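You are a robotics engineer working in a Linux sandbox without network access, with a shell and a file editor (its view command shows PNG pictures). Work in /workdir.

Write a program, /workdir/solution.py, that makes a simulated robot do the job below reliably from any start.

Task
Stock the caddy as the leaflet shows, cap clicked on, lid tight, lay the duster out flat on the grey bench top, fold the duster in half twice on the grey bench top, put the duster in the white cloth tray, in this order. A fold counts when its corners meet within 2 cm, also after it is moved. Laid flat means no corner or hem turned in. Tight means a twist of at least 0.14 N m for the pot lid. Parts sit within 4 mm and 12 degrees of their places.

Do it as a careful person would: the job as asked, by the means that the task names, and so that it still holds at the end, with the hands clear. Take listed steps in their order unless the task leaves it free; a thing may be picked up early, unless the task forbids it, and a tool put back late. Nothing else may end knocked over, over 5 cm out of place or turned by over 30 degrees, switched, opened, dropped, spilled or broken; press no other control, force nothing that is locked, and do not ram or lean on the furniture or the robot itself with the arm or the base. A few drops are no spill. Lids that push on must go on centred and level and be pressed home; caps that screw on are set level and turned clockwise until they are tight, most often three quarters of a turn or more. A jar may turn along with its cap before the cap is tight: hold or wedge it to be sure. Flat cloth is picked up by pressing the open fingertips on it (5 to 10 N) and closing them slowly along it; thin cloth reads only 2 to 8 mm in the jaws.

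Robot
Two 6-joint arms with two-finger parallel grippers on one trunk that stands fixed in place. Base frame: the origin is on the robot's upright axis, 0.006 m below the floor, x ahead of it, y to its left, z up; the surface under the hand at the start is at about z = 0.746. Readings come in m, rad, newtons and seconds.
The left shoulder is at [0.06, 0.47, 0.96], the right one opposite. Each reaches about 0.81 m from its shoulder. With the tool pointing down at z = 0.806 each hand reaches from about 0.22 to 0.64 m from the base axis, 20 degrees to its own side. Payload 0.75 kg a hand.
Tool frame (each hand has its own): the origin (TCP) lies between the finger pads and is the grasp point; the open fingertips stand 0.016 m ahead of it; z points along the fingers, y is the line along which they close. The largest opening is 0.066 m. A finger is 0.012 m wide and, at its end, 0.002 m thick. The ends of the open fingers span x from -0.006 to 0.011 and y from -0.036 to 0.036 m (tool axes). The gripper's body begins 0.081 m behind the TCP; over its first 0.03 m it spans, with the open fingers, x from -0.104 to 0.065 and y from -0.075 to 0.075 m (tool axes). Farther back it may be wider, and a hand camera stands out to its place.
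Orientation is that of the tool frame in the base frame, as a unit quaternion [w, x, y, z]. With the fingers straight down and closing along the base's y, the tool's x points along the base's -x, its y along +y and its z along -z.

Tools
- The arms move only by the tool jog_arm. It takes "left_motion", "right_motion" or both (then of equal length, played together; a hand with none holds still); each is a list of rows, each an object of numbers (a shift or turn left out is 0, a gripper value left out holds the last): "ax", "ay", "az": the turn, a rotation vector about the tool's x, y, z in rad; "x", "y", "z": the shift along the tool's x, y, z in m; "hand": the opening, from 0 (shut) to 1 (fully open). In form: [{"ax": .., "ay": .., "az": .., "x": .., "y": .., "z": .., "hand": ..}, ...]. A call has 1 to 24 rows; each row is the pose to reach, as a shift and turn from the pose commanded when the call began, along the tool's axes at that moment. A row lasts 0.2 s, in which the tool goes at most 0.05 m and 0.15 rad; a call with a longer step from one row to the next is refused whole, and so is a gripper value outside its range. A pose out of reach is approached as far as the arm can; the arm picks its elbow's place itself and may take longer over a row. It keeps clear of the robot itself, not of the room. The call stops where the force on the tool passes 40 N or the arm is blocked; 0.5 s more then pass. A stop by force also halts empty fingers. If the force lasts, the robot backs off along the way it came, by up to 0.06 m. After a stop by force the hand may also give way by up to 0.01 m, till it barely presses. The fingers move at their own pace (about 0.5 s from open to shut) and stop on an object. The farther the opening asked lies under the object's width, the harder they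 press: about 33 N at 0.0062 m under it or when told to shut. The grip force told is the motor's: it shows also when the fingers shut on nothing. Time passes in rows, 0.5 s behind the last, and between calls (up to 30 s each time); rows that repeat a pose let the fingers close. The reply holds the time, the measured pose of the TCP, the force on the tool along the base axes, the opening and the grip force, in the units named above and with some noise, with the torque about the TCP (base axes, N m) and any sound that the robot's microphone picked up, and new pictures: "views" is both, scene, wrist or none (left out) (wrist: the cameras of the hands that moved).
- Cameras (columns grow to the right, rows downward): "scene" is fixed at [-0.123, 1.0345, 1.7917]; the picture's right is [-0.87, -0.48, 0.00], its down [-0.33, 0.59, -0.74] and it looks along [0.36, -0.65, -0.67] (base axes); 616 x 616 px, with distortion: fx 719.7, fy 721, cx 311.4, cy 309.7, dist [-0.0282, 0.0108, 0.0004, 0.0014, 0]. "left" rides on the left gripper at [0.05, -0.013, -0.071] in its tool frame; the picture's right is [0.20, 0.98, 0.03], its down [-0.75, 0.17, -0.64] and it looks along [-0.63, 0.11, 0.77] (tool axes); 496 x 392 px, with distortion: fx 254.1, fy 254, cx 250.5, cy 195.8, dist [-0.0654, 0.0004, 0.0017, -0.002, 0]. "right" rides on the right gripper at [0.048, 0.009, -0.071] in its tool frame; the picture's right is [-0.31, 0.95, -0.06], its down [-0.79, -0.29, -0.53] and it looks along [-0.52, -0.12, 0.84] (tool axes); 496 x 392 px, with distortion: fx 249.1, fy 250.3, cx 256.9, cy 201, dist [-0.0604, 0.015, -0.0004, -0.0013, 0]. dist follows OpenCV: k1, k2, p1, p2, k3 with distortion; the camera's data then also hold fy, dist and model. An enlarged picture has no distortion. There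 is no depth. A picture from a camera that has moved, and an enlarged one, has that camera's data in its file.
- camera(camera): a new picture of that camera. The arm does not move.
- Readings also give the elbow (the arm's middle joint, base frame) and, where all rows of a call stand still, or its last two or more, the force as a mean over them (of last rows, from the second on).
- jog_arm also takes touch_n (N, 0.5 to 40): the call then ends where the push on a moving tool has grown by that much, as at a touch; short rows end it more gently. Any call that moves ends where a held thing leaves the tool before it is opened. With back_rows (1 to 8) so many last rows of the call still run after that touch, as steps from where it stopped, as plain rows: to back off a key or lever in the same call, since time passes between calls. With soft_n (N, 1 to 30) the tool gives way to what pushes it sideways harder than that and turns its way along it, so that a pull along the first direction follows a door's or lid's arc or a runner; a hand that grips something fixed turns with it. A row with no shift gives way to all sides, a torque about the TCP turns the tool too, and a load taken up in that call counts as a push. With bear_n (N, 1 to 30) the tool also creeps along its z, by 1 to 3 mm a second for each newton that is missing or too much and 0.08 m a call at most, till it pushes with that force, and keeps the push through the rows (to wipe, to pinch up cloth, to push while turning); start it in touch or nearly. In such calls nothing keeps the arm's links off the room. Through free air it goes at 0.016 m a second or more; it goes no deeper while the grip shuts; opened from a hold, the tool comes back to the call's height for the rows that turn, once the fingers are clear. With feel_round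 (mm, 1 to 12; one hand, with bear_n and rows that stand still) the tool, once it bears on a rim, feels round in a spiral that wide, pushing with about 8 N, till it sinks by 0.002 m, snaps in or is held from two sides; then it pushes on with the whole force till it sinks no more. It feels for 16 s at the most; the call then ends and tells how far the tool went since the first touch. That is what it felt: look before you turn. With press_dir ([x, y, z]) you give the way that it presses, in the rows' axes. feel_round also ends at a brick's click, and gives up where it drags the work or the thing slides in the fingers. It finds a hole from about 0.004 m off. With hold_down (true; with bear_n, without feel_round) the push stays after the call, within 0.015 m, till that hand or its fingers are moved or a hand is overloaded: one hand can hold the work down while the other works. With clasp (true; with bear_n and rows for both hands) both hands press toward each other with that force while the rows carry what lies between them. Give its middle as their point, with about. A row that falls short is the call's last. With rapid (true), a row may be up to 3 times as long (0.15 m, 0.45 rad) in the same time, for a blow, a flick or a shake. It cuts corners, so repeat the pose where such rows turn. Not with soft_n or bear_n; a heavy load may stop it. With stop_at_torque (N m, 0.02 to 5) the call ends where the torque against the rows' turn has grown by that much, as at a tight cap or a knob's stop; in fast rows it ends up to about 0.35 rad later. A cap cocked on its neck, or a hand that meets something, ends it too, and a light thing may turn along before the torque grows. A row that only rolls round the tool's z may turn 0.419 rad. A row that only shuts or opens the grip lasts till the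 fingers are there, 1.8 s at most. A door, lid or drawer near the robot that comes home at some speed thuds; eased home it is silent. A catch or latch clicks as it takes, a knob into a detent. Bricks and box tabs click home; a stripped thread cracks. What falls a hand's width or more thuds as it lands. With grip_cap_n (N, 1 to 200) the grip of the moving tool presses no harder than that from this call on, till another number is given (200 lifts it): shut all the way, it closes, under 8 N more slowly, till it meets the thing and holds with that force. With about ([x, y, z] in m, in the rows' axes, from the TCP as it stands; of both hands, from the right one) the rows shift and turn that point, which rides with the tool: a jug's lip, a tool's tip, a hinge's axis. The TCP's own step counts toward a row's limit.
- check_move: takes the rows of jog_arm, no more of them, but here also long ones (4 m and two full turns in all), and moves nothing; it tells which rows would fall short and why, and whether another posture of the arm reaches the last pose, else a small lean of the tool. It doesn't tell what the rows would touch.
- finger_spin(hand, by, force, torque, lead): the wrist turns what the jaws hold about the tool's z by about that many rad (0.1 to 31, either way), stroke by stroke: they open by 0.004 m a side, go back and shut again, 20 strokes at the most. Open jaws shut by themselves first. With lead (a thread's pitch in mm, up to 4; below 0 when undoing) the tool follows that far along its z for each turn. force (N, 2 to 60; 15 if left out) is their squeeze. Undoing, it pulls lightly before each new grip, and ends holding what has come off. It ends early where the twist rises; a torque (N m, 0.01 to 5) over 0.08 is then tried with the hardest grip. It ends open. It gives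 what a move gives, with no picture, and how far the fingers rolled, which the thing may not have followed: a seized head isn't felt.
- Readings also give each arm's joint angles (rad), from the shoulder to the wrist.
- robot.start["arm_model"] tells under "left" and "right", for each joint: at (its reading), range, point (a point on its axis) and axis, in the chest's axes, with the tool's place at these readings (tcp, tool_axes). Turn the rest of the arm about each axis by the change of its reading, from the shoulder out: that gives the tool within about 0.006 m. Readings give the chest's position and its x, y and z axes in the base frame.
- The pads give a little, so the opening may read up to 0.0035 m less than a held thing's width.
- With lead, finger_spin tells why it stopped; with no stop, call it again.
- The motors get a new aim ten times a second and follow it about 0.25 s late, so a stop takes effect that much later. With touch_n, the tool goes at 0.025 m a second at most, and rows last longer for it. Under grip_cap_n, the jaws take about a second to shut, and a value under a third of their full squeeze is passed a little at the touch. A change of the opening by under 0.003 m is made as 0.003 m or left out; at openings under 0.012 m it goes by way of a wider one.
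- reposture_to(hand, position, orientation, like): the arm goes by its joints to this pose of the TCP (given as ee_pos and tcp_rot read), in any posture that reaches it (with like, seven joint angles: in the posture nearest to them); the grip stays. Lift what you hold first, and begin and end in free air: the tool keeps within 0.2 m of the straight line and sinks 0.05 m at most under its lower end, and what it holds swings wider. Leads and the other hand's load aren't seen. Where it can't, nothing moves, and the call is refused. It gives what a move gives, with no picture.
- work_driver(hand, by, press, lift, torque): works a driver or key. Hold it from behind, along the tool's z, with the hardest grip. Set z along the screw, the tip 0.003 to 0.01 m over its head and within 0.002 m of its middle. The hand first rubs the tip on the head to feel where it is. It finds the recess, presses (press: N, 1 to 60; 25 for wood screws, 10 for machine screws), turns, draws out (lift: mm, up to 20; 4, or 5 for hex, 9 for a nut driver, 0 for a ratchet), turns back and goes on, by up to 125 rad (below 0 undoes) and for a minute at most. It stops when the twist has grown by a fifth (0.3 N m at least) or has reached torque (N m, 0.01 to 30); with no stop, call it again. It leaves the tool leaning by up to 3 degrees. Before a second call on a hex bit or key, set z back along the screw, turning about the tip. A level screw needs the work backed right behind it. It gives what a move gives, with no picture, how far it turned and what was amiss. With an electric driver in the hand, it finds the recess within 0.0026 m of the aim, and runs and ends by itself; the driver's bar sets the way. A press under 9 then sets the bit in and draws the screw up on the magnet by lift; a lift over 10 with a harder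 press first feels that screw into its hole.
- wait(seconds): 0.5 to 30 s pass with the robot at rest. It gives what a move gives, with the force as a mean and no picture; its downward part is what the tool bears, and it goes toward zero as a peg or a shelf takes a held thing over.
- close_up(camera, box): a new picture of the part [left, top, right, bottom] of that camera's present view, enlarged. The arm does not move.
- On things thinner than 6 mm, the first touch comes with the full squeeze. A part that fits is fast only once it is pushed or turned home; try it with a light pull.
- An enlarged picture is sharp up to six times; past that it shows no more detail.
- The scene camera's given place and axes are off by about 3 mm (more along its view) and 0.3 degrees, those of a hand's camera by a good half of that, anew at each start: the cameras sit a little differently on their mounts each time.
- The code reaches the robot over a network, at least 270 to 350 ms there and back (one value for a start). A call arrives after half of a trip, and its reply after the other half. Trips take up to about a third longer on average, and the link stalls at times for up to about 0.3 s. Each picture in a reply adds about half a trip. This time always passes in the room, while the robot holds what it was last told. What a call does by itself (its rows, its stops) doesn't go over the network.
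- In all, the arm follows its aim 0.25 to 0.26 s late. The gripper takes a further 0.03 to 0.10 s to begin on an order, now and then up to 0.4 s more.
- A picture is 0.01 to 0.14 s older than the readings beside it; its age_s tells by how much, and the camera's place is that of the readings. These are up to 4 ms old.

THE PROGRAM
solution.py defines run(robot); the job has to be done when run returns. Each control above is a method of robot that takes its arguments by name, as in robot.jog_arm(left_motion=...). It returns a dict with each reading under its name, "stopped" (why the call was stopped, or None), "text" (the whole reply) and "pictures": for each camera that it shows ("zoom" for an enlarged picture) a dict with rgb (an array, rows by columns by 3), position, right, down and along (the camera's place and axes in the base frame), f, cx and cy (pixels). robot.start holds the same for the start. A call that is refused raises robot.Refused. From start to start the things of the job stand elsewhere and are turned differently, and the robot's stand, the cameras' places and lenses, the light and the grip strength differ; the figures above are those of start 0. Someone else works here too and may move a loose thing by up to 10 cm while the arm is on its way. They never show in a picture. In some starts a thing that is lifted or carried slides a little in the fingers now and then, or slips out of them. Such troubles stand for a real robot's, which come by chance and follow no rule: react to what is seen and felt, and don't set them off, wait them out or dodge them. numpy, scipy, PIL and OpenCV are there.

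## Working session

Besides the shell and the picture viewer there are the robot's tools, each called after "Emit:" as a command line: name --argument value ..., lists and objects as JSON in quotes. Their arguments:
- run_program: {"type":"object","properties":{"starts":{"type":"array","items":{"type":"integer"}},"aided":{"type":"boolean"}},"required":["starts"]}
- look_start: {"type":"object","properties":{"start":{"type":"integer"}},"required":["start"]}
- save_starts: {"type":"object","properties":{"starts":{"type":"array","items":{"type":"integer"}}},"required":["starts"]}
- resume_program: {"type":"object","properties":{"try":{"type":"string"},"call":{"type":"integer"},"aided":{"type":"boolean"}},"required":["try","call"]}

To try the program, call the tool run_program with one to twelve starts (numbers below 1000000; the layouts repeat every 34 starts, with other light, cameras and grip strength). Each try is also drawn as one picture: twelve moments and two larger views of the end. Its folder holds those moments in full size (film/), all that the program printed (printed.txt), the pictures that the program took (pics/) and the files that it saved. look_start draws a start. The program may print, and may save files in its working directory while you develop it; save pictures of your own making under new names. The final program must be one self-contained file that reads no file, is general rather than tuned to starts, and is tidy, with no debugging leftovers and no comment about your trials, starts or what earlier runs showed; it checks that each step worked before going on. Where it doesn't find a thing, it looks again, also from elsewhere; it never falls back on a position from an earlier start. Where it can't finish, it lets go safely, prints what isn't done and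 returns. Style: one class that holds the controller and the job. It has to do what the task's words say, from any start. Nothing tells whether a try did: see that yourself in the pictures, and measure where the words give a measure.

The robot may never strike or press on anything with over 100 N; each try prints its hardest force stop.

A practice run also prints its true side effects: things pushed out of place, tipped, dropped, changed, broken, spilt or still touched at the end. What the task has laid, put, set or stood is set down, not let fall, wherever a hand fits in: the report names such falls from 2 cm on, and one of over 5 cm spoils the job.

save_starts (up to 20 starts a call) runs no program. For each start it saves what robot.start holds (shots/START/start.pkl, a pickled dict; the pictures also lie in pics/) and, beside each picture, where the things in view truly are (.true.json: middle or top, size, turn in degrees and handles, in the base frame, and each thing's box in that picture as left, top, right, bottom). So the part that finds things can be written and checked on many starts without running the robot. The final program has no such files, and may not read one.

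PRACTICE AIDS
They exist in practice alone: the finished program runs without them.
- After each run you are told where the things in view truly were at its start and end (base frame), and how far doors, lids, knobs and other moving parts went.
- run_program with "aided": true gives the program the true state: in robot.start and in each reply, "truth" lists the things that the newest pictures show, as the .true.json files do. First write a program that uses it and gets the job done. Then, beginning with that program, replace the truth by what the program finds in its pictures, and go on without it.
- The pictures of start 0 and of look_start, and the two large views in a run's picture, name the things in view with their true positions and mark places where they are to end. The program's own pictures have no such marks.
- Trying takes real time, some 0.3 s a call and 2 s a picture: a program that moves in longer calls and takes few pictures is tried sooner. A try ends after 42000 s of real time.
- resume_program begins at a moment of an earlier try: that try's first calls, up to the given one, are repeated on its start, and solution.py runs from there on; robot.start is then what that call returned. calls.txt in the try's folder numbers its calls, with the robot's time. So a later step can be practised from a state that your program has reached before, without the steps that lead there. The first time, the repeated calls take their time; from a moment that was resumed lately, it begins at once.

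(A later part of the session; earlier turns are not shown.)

```bash
cd /workdir; export PYTHONPATH=$PYTHONPATH:.; cat >> tmp/gap2.py <<'E'
def gaps(a,b,c,d):
    P=A[:,[0,2]].copy();P[:,:,1,1]+=a;P[:,:,2,1]+=b;P[:,:,2:,0]+=c;P[:,:,2:,1]+=d
    return length(P[:,:,:,None]-P[:,:,None]).max((2,3))
R=sorted(((gaps(*x)**4).mean()**.25,x) for x in itertools.product(range(-1,6),range(-3,5),range(-2,7),range(-2,6)))
print(R[0],gaps(*R[0][1]).round().T)
for x in ((0,0,0,0),(2,2,3,2),(3,0,3,2),(1,1,3,2)): print(x,(gaps(*x)**4).mean()**.25,gaps(*x).round().T.astype(int).tolist())
E
python tmp/gap2.py '126_*' '128_*' | tail -6; python dev/show.py bench_margin rim_of; bash tmp/f.sh 128_start117 628 652 200| grep -v "SNAP"; bash tmp/f.sh 128_start125 612 636 200 | grep -v SNAP
```

```text
(np.float64(15.414196162901492), (3, -1, 3, 3)) [[13. 10. 17. 14. 11. 19. 17. 16. 14. 10.]
 [16.  9. 14. 13. 12. 22. 20.  7. 13. 14.]]
(0, 0, 0, 0) 15.862617505141236 [[12, 10, 16, 16, 13, 16, 17, 16, 13, 12], [17, 9, 13, 14, 13, 22, 22, 7, 13, 17]]
(2, 2, 3, 2) 15.536135664394164 [[13, 10, 17, 15, 12, 19, 17, 17, 14, 10], [16, 8, 13, 13, 12, 22, 20, 9, 15, 14]]
(3, 0, 3, 2) 15.426141265859037 [[13, 10, 17, 15, 11, 19, 17, 16, 15, 10], [16, 8, 13, 13, 12, 22, 20, 8, 13, 14]]
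(1, 1, 3, 2) 15.538245748684824 [[13, 9, 17, 15, 12, 19, 17, 17, 14, 10], [16, 8, 13, 13, 12, 22, 21, 8, 14, 14]]
    def bench_margin(self, spots):
        """How far places lie inside the bench's edges."""
        x, y, _ = np.moveaxis(carry(inverse(self.bench), spots), -1, 0)
        return np.minimum(-outside_box(x, y, BENCH_SIZE) - 0.01, spots[..., 0] - PLATFORM_EDGE - 0.04)
def rim_of(share, grid):
    """The rim of the largest patch in a map of a level grid, if it is large enough for the duster."""
    mask = (cv2.GaussianBlur(share, (0, 0), 1) > 0.5).astype(np.uint8)
    mask = cv2.morphologyEx(cv2.morphologyEx(mask, cv2.MORPH_CLOSE, np.ones((5, 5))), cv2.MORPH_OPEN, np.ones((3, 3)))
    contour = max(cv2.findContours(mask, cv2.RETR_EXTERNAL, cv2.CHAIN_APPROX_NONE)[0], key=cv2.contourArea, default=None)
    if contour is None or cv2.contourArea(contour) < 3000:
        return None
    return even_ring(ndimage.gaussian_filter1d(grid[contour[:, 0, 1], contour[:, 0, 0]], 1, axis=0, mode="wrap"))
[629 1136.5] cloth area 0.272 sides [182. 151. 180. 142.] dent 7 | (0.27, 20) [[361, -83, 6], [359, -71, 3], [353, -76, 1], [361, -79, 8]] ('GAP', [4, 8, 12, 11, 11, 9])
[629 1136.5] tow -0.2827 [array([ 0.5 , -0.13]), array([ 0.64, -0.24]), array([ 0.7 , -0.35]), array([ 0.59, -0.48])] lean 0.56
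[631 1141.1] aim right [5.15 5.34] 1.0
[635 1149.8] pinch right 0.048 3.0 0.0026 [ 4.7 1.4 -2.6] [-0.06 -1.43 2.19] [ 510.12 -121.96] lean 0.5679
[642 1166.9] cloth area 0.246 sides [175. 136. 173. 140.] dent 7 | (0.27, 24) [[631, -312, 9], [636, -312, 7], [633, -308, 5], [624, -315, 12]] ('GAP', [8, 5, 5, 13, 6, 13])
[642 1166.9] in tray -0.0058
[642 1166.9] FAILED put_away the duster is out of reach
[648 1173.9] tray 0.5698 ('vs truth', [3.2, -0.9, -0.5], -135.0, 0) 44.6064
[650 1177.6] cloth area 0.246 sides [175. 137. 172. 140.] dent 7 | (0.27, 24) [[631, -312, 9], [636, -312, 7], [633, -308, 5], [624, -315, 12]] ('GAP', [8, 5, 5, 13, 6, 13])
[650 1177.6] in tray -0.0058
[652 1180.9] track [0.44] True [0.12 0.08 0. ] ('vs truth', [0.2, -0.2, 0.0], -94.0, 0)

[613 1181.0] cloth area 0.271 sides [181. 153. 181. 140.] dent 11 | (0.27, 20) [[339, -52, 4], [340, -42, 2], [333, -45, 0], [339, -51, 9]] ('GAP', [5, 7, 10, 12, 10, 11])
[613 1181.0] tow -0.0258 [array([ 0.47, -0.11]), array([ 0.59, -0.21]), array([ 0.69, -0.31]), array([ 0.72, -0.46])] lean 0.42
[615 1185.7] aim right [4.75 4.98] 1.0
[619 1194.3] pinch right 0.048 3.0 0.0038 [ 3.9 2.5 -1. ] [-0.03 -2.54 1.88] [ 479.48 -106.1 ] lean 0.4311
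[626 1209.6] cloth area 0.254 sides [177. 146. 166. 144.] dent 6 | (0.25, 36) [[634, -320, 9], [639, -316, 6], [631, -315, 4], [636, -328, 13]] ('GAP', [9, 8, 7, 16, 7, 14])
[626 1209.6] in tray -0.0014
[626 1209.6] FAILED put_away the duster is out of reach
[632 1216.7] tray 1.0853 ('vs truth', [-3.9, -1.0, 0.5], -73.0, 0) 106.7238
[634 1220.6] cloth area 0.255 sides [177. 147. 166. 144.] dent 5 | (0.25, 36) [[634, -320, 9], [639, -316, 6], [631, -315, 4], [636, -328, 13]] ('GAP', [9, 8, 7, 16, 7, 14])
[634 1220.6] in tray -0.0014
[636 1224.5] track [0.49] True [-1. -3.1 -0. ] ('vs truth', [-0.7, -2.7, -0.0], -102.0, 0)
```

```bash
cd /workdir && ls && wc -l src/* && cat tmp/y6.py && cat tmp/y4.py
```

```text
build.py
dev
pics
py
runs
shots
solution.py
src
src_bak_059
src_bak_075
src_bak_082
src_bak_084
src_bak_087
src_bak_092
src_bak_093
src_bak_095
src_bak_095b
src_bak_103
src_bak_108
src_bak_117
src_bak_124
src_bak_128
start0
tmp
   307 src/10_head.py
   451 src/20_vision.py
   194 src/30_control.py
   109 src/35_plan.py
   234 src/40_look.py
   187 src/50_find.py
   551 src/60_stock.py
   887 src/70_cloth.py
   121 src/90_job.py
  3041 total
def pinch_variant(self, s, w, f, o):
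    if w == .036 and np.random.default_rng().random() < .5:
        s = self.raised(s, 0., {h: v + unit(v) for h, v in o.items()}, -.55 * .008); w = .044
    return Job.pinch(self, s, w, f, o)
Dev.pinch = pinch_variant
def experiment(j):
    V['limit']=4200
    j.work()
def experiment(j):
    V['limit']=2700
    if j.seated:
        S=list(j.steps());j.steps=lambda:S[-3 if j.site is not None else -4:]
        j.mark=lambda n,m=j.mark:(j.__dict__.pop('steps',0),j.__dict__.pop('mark',0),m(n))
    j.work()
```

```bash
cd /workdir && cat src/70_cloth.py | head -420
```

```text
    # ------------------------------------------------------------ room for the duster

    def towed(self, name, shift):
        """Where the caddy comes to stand when it is towed by the can or the pot's lid; it swings in behind them."""
        hitch, caddy = self.seat(name)[:3, 3], self.place["caddy"]
        swerve = wrap(bearing(shift) - bearing(hitch - caddy[:3, 3])) * (1 - np.exp(-length(shift) / 0.14))
        return shifted(hinge(about_z(swerve), hitch) @ caddy, shift)

    def towing(self, name, shift):
        """How to tow the caddy by the can or the pot's lid: (tool pose, opening) or None."""
        hand, here, skip = self.stocker, self.place["caddy"], (name, SEATS[name][0])
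        holds = [self.best_hold(hand, (name, grip_of(TOW_AT[name], lean)), skip) for lean in LEANS]
        self.move_caddy(self.towed(name, shift))
        options = [(ease + later - 0.5 * np.arccos(-tool[2, 2]), tool, width) for ease, tool, width in filter(None, holds)
                   for later in [self.ease(hand, shifted(tool, shift), width, skip)] if later is not None
                   and joint_room(self.posture(hand, shifted(tool, shift + TOW_LAG * unit(shift)))) > -0.06
                   and np.abs(self.posture(hand, tool) - self.posture(hand, shifted(tool, shift))).max() < 1.3]
        self.move_caddy(here)
        return max(options, key=lambda option: option[0])[1:] if options else None

    def tow_caddy(self, name, shift, tool, width):
        hand, before = self.stocker, self.seat(name)[:3, 3]
        if self.caddy_home is None:
            self.caddy_home = self.place["caddy"]
        self.travel(hand, self.posture(hand, shifted(tool, 0.085 * UP)), width)
        self.track_caddy(self.look(hand, self.caddy_corners()))
        tool = shifted(tool, self.seat(name)[:3, 3] - before)
        self.approach(hand, tool, (0.01, 0.0))
        self.close_on(hand, name, self.seat(name))
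        self.held[hand] = None
        self.lost["caddy"] = self.place["caddy"][:3, 3]
        self.slide(hand, shifted(tool, shift + TOW_LAG * unit(shift)), 0.01, touching=True)
        self.note('towed', name, shift, (self.tool(hand) - shifted(tool, shift))[:3, 3] * 1000, self.force(hand))  #D
        self.move_caddy(self.towed(name, shift))
        self.slide(hand, self.tool(hand), touching=True)
        self.set_jaws(hand, width)
        self.slide(hand, shifted(self.tool(hand), 0.09 * UP))
        self.refind_caddy()
        del self.lost["caddy"]
        self.note('   now', self.place["caddy"][:3, 3], [(n, self.true(n)['centre'][2], self.true(n)['tilt'], self.true(n)['yaw']) for n in ('can', 'oil', 'cap', 'lid', 'pot', 'caddy') if self.true(n)])  #D

    def tows(self):
        """The tows that keep the caddy on the bench and clear of the other things: (part to hold, shift)."""
        others = set(self.place) - {"caddy", "duster", *self.seated}
        for name, way in itertools.product([name for name in TOW_AT if name in self.seated], np.arange(-5, 6) * 0.15):
            for far in np.arange(0.04, 0.33, 0.03):
                shift = far * np.sign(HOLES[SEATS[name][0]][0]) * heading(bearing(self.place["caddy"][:, 0]) + way)
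                edge = even_ring(self.caddy_corners(self.towed(name, shift))[:4], 0.02)
                if self.bench_margin(edge).min() < 0.03 or any(distance_to(thing, self.place[thing], edge).min() < 0.03 for thing in others):
                    break
                yield name, shift

    def tow_toward(self, astray):
        """Tow the caddy to where it is least astray, if that is much better than where it stands."""
        tows = sorted((tow for tow in self.tows() if astray(self.towed(*tow)) < astray(self.place["caddy"]) - 0.02),
                      key=lambda tow: astray(self.towed(*tow)))
        tow = next(((*tow, *towing) for tow in tows[:20] for towing in [self.towing(*tow)] if towing), None)
        if tow:
            self.tow_caddy(*tow)

    def choose_site(self, tows):
        """Choose where the duster is to lie flat; gives the tow that makes room for it there, or None."""
        sites = np.array([pose(about_z(yaw), spot) for yaw in np.arange(-3, 4) * 0.1
                          for spot in level_grid(np.array([0.44, -0.02, self.level]), 0.15, 0.015).reshape(-1, 3)
                          if abs(spot[0] - 0.44) < 0.07])

        def placed(points):
            return np.vstack(points) @ sites[:, :3, :3].transpose(0, 2, 1) + sites[:, None, :3, 3] + 0.003 * UP

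        def crowding(name, frame, points, enough):
            gaps = distance_to(name, frame, points.reshape(-1, 3)).reshape(len(sites), -1).min(1)
            return np.maximum(enough - gaps, 0) ** 2 + 4 * np.maximum(0.025 - gaps, 0) ** 2

        rims = placed([even_ring(box_corners(size)[:4], 0.0447) + 0.02 * (size[0] > size[1]) * EX
                       for size in (DUSTER_SIZE, DUSTER_SIZE[[1, 0, 2]], 0.4 * DUSTER_SIZE)])
        laid = placed([even_ring(box_corners(DUSTER_SIZE + 0.016 * EX)[:4], 0.024) - 0.014 * EX])
        fingers, wrists = (placed([(x, SENSE[hand] * y, 0) for x in (-0.09, -0.035, 0.02, 0.075) for hand in HANDS]) for y in (0.215, 0.25))
        reach = length(flat(placed([(0.11, -0.145 * SENSE[hand], 0) for hand in HANDS]) - list(SHOULDER.values()))).max(1)
        crowded = (sum(weight * crowding(name, self.place[name], points, enough)
                       for weight, points, enough in ((0.6, rims, 0.06), (0.6, fingers, 0.06), (5, laid, 0.025))
                       for name in ("tray", "rest", "leaflet") if name in self.place)
                   + 2 * np.maximum(0.035 - self.bench_margin(rims).min(1), 0) ** 2 + 0.5 * np.maximum(reach - 0.58, 0) ** 2
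                   + 3 * np.maximum(0.265 - rims[..., 0].min(1), 0) ** 2)
        options = []
        for name, shift in [("can", np.zeros(3)), *tows]:
            caddy = self.towed(name, shift)
            total = crowded + 0.6 * crowding("caddy", caddy, rims, 0.11) + 0.6 * crowding("caddy", caddy, wrists, 0.1)
            cost = 0.0004 * shift.any() + 0.002 * length(shift) + 0.001 * length(caddy[:3, 0] - self.place["caddy"][:3, 0])
            options.append((total.min() + cost, name, shift, sites[total.argmin()]))
        for cost, name, shift, self.site in sorted(options, key=lambda option: option[0]):
            self.note('site', cost * 1e3, shift, self.site[:3, 3], bearing(self.site[:, 0]))  #D
            if not shift.any():
                return None
            towing = self.towing(name, shift)
            if towing:
                return name, shift, *towing

    def clear_site(self):
        """Choose where the duster is to be spread, and draw the caddy aside while it is in the way."""
        self.park(self.caddy_corners())
        self.find_tray()
        for left in range(3, -1, -1):
            tow = self.choose_site(self.tows() if left else ())
            if not tow:
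                return
            self.tow_caddy(*tow)

    def return_caddy(self):
        """Draw the caddy back to where it stood before it was towed."""
        for _ in range(0 if self.caddy_home is None else 3):
            self.tow_toward(lambda caddy: length(self.caddy_corners(caddy) - self.caddy_corners(self.caddy_home)).mean())

    # ------------------------------------------------------------ handling cloth

    def cloth_chart(self, views, grid):
        """For places on the bench: 1 where the duster shows, -1 where a view shows bare ground, else 0."""
        cloth, bare = 0.0, 0.0
        for view in views:
            share, (_, saturation, value) = tint(view, "cloth").copy(), cv2.split(view["hsv"])
            for name in {"rest", "oil", "rod", "brush"} & set(self.place):
                hull = cv2.convexHull(project(view, self.extent(name, margin=0.004)).clip(-9999, 9999).astype(np.int32))
                cv2.fillConvexPoly(share, hull * (np.abs(hull).max() < 9999), 0)
            pixels, printed = project(view, grid), self.on_leaflet(view, grid.reshape(-1, 3)).reshape(grid.shape[:-1])
            cloth = np.maximum(cloth, sample(share, pixels) * ~printed)
            bare = np.maximum(bare, sample(cv2.erode(ramp(value, 0.64, 0.76) * ramp(saturation, 0.28, 0.18), np.ones((3, 3))), pixels))
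        return cloth * (1 - bare) - bare

    def see_duster(self):
        """The duster's rim on the bench, as both hands' cameras see it from above; each sees what the other's fingers hide."""
        for half in (0.3, 0.45, 0.45, 0.3):
            centre, goals = flat(self.place["duster"][:3, 3]) + self.level * UP, {}
            apart = 0.125 if self.hangs and not self.pulls else 0.08
            for hand, aside in zip(HANDS, centre + [(-0.135, apart, 0.0), (0.015, -apart, 0.0)]):
                q = self.outlook(hand, aside, 0.4, SENSE[hand] * np.pi / 2 - bearing(aside - SHOULDER[hand]))
                goals[hand] = self.resting_posture(hand) if q is None else q
            self.go(goals, dict.fromkeys(HANDS, OPENING))
            views, grid = [self.look(hand) for hand in HANDS], level_grid(centre, half, 0.0015)
            rim = rim_of(np.maximum(self.cloth_chart(views, grid + 0.002 * UP), 0), grid)
            if rim is not None:
                self.place["duster"] = pose(self.place["duster"][:3, :3], (rim.min(0) + rim.max(0)) / 2)
                if length(self.place["duster"][:3, 3] - centre) < 0.08:
                    self.cloth_note(views, rim)  #D
                    return rim
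        raise RuntimeError("the duster was not found")

    def tips(self, hand):
        """The pose of the fingertips."""
        return self.tool(hand) @ pose(np.eye(3), TIPS)

    def next_posture(self, hand, tips, last):
        """The posture a step from the last that has the fingertips at a pose, turned from it as little as the joints allow."""
        def misfit(q):
            return six_of(inverse(tips) @ self.tool(hand, q) @ pose(np.eye(3), TIPS)) * np.repeat([1.0, 100.0], 3)

        q, last = self.posture(hand, tips @ pose(np.eye(3), -TIPS)), np.clip(last, *SWEEP_RANGE)
        low, high = np.clip([last - 0.3, last + 0.3], *SWEEP_RANGE)
        return q if ((low < q) & (q < high)).all() else least_squares(misfit, last, bounds=(low, high), ftol=1e-4).x

    def joint_rows(self, rows):
        """The joint paths that take the fingertips through rows of stances."""
        paths = {hand: [] for hand in rows[0]}
        for stances, (hand, path) in itertools.product(rows, paths.items()):
            path.append(self.next_posture(hand, stances[hand], [self.q[hand], *path][-1]))
        return paths

    def sweep_rows(self, stops, step):
        """The stances, row by row, that take the fingertips of one or both hands in step through some poses."""
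        stops = [{hand: self.tips(hand) for hand in stops[0]}, *stops]
        moves = np.array([[six_of(inverse(a[hand]) @ b[hand]) for hand in a] for a, b in zip(stops, stops[1:])])
        rows = np.r_[0, np.cumsum(np.maximum(length(moves[..., :3]) / 0.12, length(moves[..., 3:]) / step).max(1) + 1e-6)]
        parts = np.interp(self.eased(rows[-1]) * rows[-1], rows, range(len(rows)))
        return [{hand: between(stops[i][hand], stops[i + 1][hand], part - i) for hand in stops[0]}
                for part in parts for i in [min(int(part), len(moves) - 1)]]

    def sweep(self, stops, step=0.02, widths=None, touching=True):
        self.follow(self.joint_rows(self.sweep_rows(stops, step)), widths, touching)

    def stances(self, hand, spot, ways, moves=()):
        """Poses of fingertips that stand level round a spot, close along one of some ways and can make some moves.

        Gives (merit, the pose and those that it moves to), the best first.
        """
        options = []
        for way, flip, lean in itertools.product(np.atleast_2d(ways), (-1, 1), np.arange(-6, 7) * 0.14):
            path = [move @ pose(pointing_down(bearing(way) + flip * np.pi / 2, lean), spot) for move in (np.eye(4), *moves)]
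            tools = [tips @ pose(np.eye(3), -TIPS) for tips in path]
            eases = list(itertools.takewhile(lambda ease: ease is not None, (self.ease(hand, tool, 0.05, ()) for tool in tools)))
            if len(eases) == len(tools) and np.abs(np.diff([self.posture(hand, tool) for tool in tools], axis=0)).max(initial=0) < 2.6:
                options.append((np.mean(eases) - 0.6 * abs(lean) - 0.3 * SENSE[hand] * path[0][1, 0], path))
        return sorted(options, key=lambda option: -option[0])

    def postures(self, stances):
        return {hand: self.posture(hand, tips @ pose(np.eye(3), -TIPS)) for hand, tips in stances.items()}

    def pair_up(self, options):
        """The best stances of both hands that keep them apart: (merit, poses) or None."""
        for pair in sorted(itertools.product(*options.values()), key=lambda pair: -pair[0][0] - pair[1][0])[:400]:
            stops = [dict(zip(options, stop)) for stop in zip(pair[0][1], pair[1][1])]
            if all(self.hand_gap(self.postures(stop)) > 0.025 for stop in stops):
                return pair[0][0] + pair[1][0], stops[0]
        return None

    def press(self, rows, widths, force):
        """Take the fingertips through rows of stances and openings while they bear on the bench."""
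        aims = {hand: self.lead(hand, path) + [self.strain(hand, q, force * ramp(i, -1, 1)) for i, q in enumerate(path)]
                for hand, path in self.joint_rows(rows).items()}
        self.play(aims, dict.fromkeys(aims, widths))

    def stroke(self, stances, widths, force, outward=None):
        """Move the fingertips along the cloth: both alike, or the outward one while the other stays."""
        self.press([self.raised(stances, 0.0, outward, width / 2) for width in widths], widths, force)

    def holds_cloth(self, hand):
        return 0.00125 < self.width(hand) < 0.02

    def check_hold(self, hands):
        if not all(map(self.holds_cloth, hands)):
            raise RuntimeError("the duster slipped out of the fingers")

    @staticmethod
    def raised(stances, height, moves=None, part=1.0):
        return {hand: shifted(tips, height * UP + part * (moves or {}).get(hand, 0.0)) for hand, tips in stances.items()}

    def standby(self, hand):
        """A posture that leaves the site to the other arm."""
        return self.resting_posture(hand, away_from=carry(self.site, box_corners((0.3, 0.36, 0.3))))

    def hover_over(self, stances, width, beside=False):
        """Go to some poses of the fingertips; a hand that goes alone sends the other away, unless it is to work beside it."""
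        goals = {hand: self.posture(hand, self.within_reach(hand, tips[:3, :3], tips[:3, 3])) for hand, tips in stances.items()}
        goals.update({hand: self.standby(hand) for hand in HANDS if hand not in stances and not beside})
        self.go(goals, dict.fromkeys(stances, width))

    def take_aim(self, stances, rim):
        """Come over some stances and correct them by how each hand's own camera sees the duster's rim."""
        self.hover_over(self.raised(stances, 0.03, {hand: tips[:3, 2] for hand, tips in stances.items()}, -0.1), OPENING)
        edges, aimed = [(rim[::2] + 0.002 * UP, unit(np.roll(rim, -3, 0) - np.roll(rim, 3, 0))[::2], "cloth")], {}
        for hand, tips in stances.items():
            view = self.look(hand)
            frame = fit_pose([view], lambda eye: edges, np.eye(4), [0, 0, 0, 0.004, 0.004, 0], (0.016, 0.012, 0.008))[0]
            grid = level_grid(tips[:3, 3], 0.012, 0.003)
            self.note('aim', hand, frame[:2, 3] * 1000, sample(tint(view, "cloth"), project(view, grid)).mean()); self.draw(view, lambda eye: edges, frame, 'aim')  #D
            if sample(tint(view, "cloth"), project(view, grid)).mean() < 0.3:
                raise RuntimeError("the duster is not where it was")
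            aimed[hand] = frame @ tips
        return aimed

    def touch_down(self, stances, width, height=0.016):
        self.sweep([self.raised(stances, height)], 0.025, dict.fromkeys(stances, width), False)
        self.sweep([self.raised(stances, 0.002)], 0.008)

    def gather(self, stances, width, force, outward=None):
        """Shut the fingertips along the cloth: from both sides, or from outward to a finger that stays."""
        widths = np.r_[width, np.linspace(width, 0, 8)]
        self.stroke(stances, widths, force, outward)
        if max(map(self.width, stances)) > 0.012:
            self.press([stances] * 2, 0.0, force)
        self.press([self.raised(stances, 0.004)] * 2, 0.0, 0.0)
        for hand in stances: self.note('pinch', hand, width, force, self.width(hand), self.force(hand), (self.tips(hand) - stances[hand])[:3, 3] * 1000, stances[hand][:2, 3] * 1000, 'lean', np.arccos(-stances[hand][2, 2]))  #D

    def pinch(self, stances, width, force, outward):
        """Take hold of flat cloth; a hand that gets too little tries again, harder and with its inner finger farther in.

        Gives the stances in which the hands end, and the widest opening that it took.
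        """
        empty = stances
        for more, firm in ((0.0, 0.00225), (1.5, 0.00195), (3.0, 0.0)):
            self.touch_down(self.raised(empty, 0.0, outward, width / 2), width)
            self.gather(empty, width, force + more, outward)
            stances = {**stances, **empty}
            empty = {hand: tips for hand, tips in empty.items() if not firm < self.width(hand) < 0.02}
            if not (empty and firm):
                break
            self.stroke(empty, np.linspace(0, width, 5), 2.0, outward)
            wider = min(0.011, OPENING - width)
            empty = self.raised(empty, 0.0, {hand: way + unit(way) for hand, way in outward.items()}, -0.55 * wider)
            width += wider
        self.check_hold(stances)
        return stances, width

    def rub(self, stances, frame, goal, width, force):
        """Draw and turn the fingertips, and the cloth under them, along the bench as a frame goes to a goal."""
        step = six_of(inverse(frame) @ goal)
        parts = np.r_[0, 0, self.eased(max(length(step[3:]) / 0.014, length(step[:3]) / 0.09))]
        self.touch_down(stances, width)
        self.press([{hand: between(frame, goal, part) @ inverse(frame) @ tips for hand, tips in stances.items()}
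                    for part in parts], width, force)
        self.sweep([self.raised({hand: self.tips(hand) for hand in stances}, 0.07)], touching=False)

    # ------------------------------------------------------------ spreading

    def site_corner(self, hand, side, inset=0.0):
        """A corner of the site: side is -1 for the near edge and 1 for the far one."""
        return carry(self.site, (DUSTER_SIZE / 2 - inset) * [side, -SENSE[hand], 0])

    def loose_side(self):
        """The side of the site where the duster has been stretched least."""
        return -self.hem[2] if self.hem else -1

    def draw_corner(self, rim, jobs, pinned=False):
        """Of some jobs, each a point of the rim and a goal, do the longest: slide that corner of the duster there.

        If it is to be pinned, the other hand holds its far end down meanwhile.
        """
        options = []
        for share, (index, goal), hand in itertools.product((1.0, 0.6, 0.3), jobs, HANDS):
            if share < 1 and any(length(option[3]) > 0.04 for option in options):
                break
            inward = unit(rim[index - 15] + rim[(index + 15) % len(rim)] - 2 * rim[index])
            spot = rim[index] + 0.014 * inward
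            move = share * (goal - spot)
            options += [(merit + 10 * length(move) + (length(move) > 0.04) - 0.5 * abs(path[0][:3, 1] @ inward), hand, path[0], move)
                        for merit, path in self.stances(hand, spot, ANY_WAY, [pose(np.eye(3), part * move) for part in (0.5, 1.0)])]
        if not options:
            raise RuntimeError("the duster is out of reach")
        _, hand, tips, move = max(options, key=lambda option: option[0] - pinned * 0.4 * np.sign(SENSE[option[1]] * option[3][1]))
        self.note('PULL', hand, tips[:2, 3], move[:2], pinned)  #D
        self.pulls += 1
        self.take_aim({hand: tips}, rim)
        self.place["duster"] = shifted(self.place["duster"], move / 2)
        end = rim[(rim @ move).argmin()]
        pair = pinned and SENSE[hand] * move[1] < 0 and self.pair_up({hand: [(0.0, [tips])], OTHER[hand]: self.stances(
            OTHER[hand], end + 0.02 * unit(rim.mean(0) - end), ANY_WAY)})
        if pair:
            pin = {OTHER[hand]: pair[1][OTHER[hand]]}
            self.hover_over(self.raised(pair[1], 0.07), 0.012)
            self.touch_down(pair[1], 0.012)
            self.press([pin] * 3, 0.012, 7.0)
        self.rub({hand: tips}, tips, shifted(tips, move), 0.012, 3.0)
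        if pair:
            self.sweep([self.raised(pin, 0.07)], touching=False)

    def pull_out(self, rim):
        """Draw an end of a heap's loose side toward its corner of the site, and farther if the heap has not opened."""
        inset = 0.035 - 0.02 * np.clip(self.pulls - 1, 0, 2) * EY
        side = self.loose_side() * (-1) ** (self.pulls // 4)
        self.draw_corner(rim, [((rim @ self.site[:3, :3] @ [side, -0.6 * SENSE[hand], 0]).argmax(), self.site_corner(hand, side, inset))
                               for hand in HANDS], self.pulls > 2 and ring_area(rim) < 0.6 * DUSTER_AREA)

    @staticmethod
    def corner_hold(hand, tips, outward, way, hanging, twist=0.0):
        """The orientation of a hand that has pinched a corner along its diagonal, as the duster lies (0) or hangs (1).

        The hem leads along a way.  A twist above zero tightens the hem, one below zero the duster's side.
        """
        aside = -SENSE[hand] * np.sign(way[0]) * np.cross(UP, way)
        diagonal = unit((1 - twist) * way + (1 + twist) * aside)
        return (turn((hanging * np.pi / 2 + max(twist, 0.0)) * np.cross(way, UP))
                @ turn(hanging * np.pi / 2 * np.cross(UP, diagonal)) @ swing(outward, diagonal) @ tips[:3, :3])

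    def hems(self, rim, widths):
        """Pairs of corners that may end a hem of one of some widths, the likeliest first.

        A heap is best taken by its near side, and a duster that has been spread by its best hem, if it can be
        the one that hung lowest.  The more pulls have been in vain, the less is asked of a pair, and chance
        keeps a vain choice from lasting.
        """
        options, spread = [], 1.0 if self.hangs else ramp(ring_area(rim) / DUSTER_AREA, 0.62, 0.8)
        vain = max(self.pulls - (1 if self.hangs else 3), 0) * (len(widths) > 1)
        for first, second in itertools.permutations(rim_corners(rim), 2):
            apart, inward = length(second[0] - first[0]), unit(np.cross(UP, second[0] - first[0]))
            ahead = inward @ self.site[:3, 0]
            beyond = -((rim - first[0]) @ inward).min()
            bent = length(np.linspace(first[0], second[0], 20)[:, None] - rim).min(1).mean()
            as_hem = (first[3] + second[3] + 1.5 * np.exp(-((apart + 0.005 - widths) / 0.022) ** 2).max() - 60 * bent
                      - 0.25 * ahead * self.loose_side() + 0.3 * (1 if apart > 0.31 else min(ahead, 0))
                      + self.random.normal(0, min(0.08 * self.hangs, 0.6) * (len(widths) > 1)))
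            score = spread * as_hem + (1 - spread) * (2 * ahead + 1.5 * ramp(apart, 0.22, 0.27) - 1) - 25 * beyond
            if (widths.min() - 0.045 - 0.03 * min(vain, 3) < apart < 0.37 + 0.05 * vain and beyond < 0.06 + 0.02 * vain
                    and score > 0.9 - 0.2 * self.pulls - vain):
                options.append((score, first, second))
                self.note('hem', score, first[0][:2], first[3], second[0][:2], second[3])  #D
        return [option[1:] for option in sorted(options, key=lambda option: -option[0])]

    def hem_grips(self, rim, first, second):
        """How to take a hem by its corners: stances, the ways to the tips and the side of the site for it; or None."""
        inward, options, outward = unit(np.cross(UP, second[0] - first[0])), {}, {}
        side, apart = 1 if inward @ self.site[:3, 0] < -0.5 else -1, length(first[0] - second[0])
        for hand, (tip, *edges, square) in zip(HANDS[::-side], [(first[0], first[2], first[1], first[3]), second]):
            for hem, flank in [(unit(first[0] + second[0] - 2 * tip), inward), edges][int(square >= 0.4):]:
                outward[hand] = -unit(hem + flank)
                spots = tip + 0.002 * (hem - flank) - np.outer(np.arange(0.0255, 0.052, 0.0028), outward[hand])
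                depths = np.minimum(ring_depth(rim, spots), ring_depth(rim, spots - 0.02 * outward[hand])).clip(max=0.012)
                if depths.max() > 0.008:
                    break
            spot = spots[depths.argmax()] - 0.027 * outward[hand]
            goal = carry(self.hem_line(side, DUSTER_SIZE[int(apart < 0.31)]), [-0.015 * side, -SENSE[hand] * (apart / 2 - 0.03), 0])
            options[hand] = self.stances(hand, spot, outward[hand], [pose(np.eye(3), 0.027 * outward[hand])] + [
                shifted(hinge(self.corner_hold(hand, np.eye(4), outward[hand], side * self.site[:3, 0], hanging), spot),
                        goal - spot + hanging * 0.2 * (UP - side * self.site[:3, 0])) for hanging in (1, 0)])
        pair = self.pair_up(options)
        self.note('grips', side, first[0][:2], second[0][:2], [len(s) for s in options.values()], bool(pair))  #D
        return pair and (pair[1], outward, side)

    def reach_hem(self, rim, widths):
        """How to take the best hem in reach; or None, after a pull that brings one into reach or into sight."""
        hems = self.hems(rim, widths)[:3]
        for corners in hems:
            grips = self.hem_grips(rim, *corners)
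            if grips:
                return grips
        for near, far in (sorted((corner[0] for corner in corners), key=lambda tip: tip[0]) for corners in hems):
            if far[0] - near[0] > 0.15 and self.pulls < 2:
                return self.draw_corner(rim, [(length(rim - near).argmin(), near + 0.075 * unit((rim.mean(0) - near) * EY))])
        return self.pull_out(rim)

    def span(self):
        return length(self.tips("left")[:3, 3] - self.tips("right")[:3, 3])

    def hem_poses(self, line, span, back, height, hanging, twist=0.0):
        """The poses of fingertips that hold a hem so far back from a frame's y axis, where it is to lie, and so high."""
        poses, (stances, outward, side) = {}, self.hem
        for hand in HANDS:
            spot = carry(line, [-side * (HEM_INSET + back), -SENSE[hand] * span / 2, height])
            for part in np.linspace(hanging, 0, 8):
                poses[hand] = pose(self.corner_hold(hand, stances[hand], outward[hand], side * line[:3, 0], part, twist), spot)
                q = self.posture(hand, self.within_reach(hand, poses[hand][:3, :3], spot))
                if (self.clearance(hand, q, 0.0, ("duster", "bench")) > 0.012
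                        and carry(self.tool(hand, q), hand_points(0.0))[:, 2].min() > self.level + min(0.015, height - 0.01)):
```

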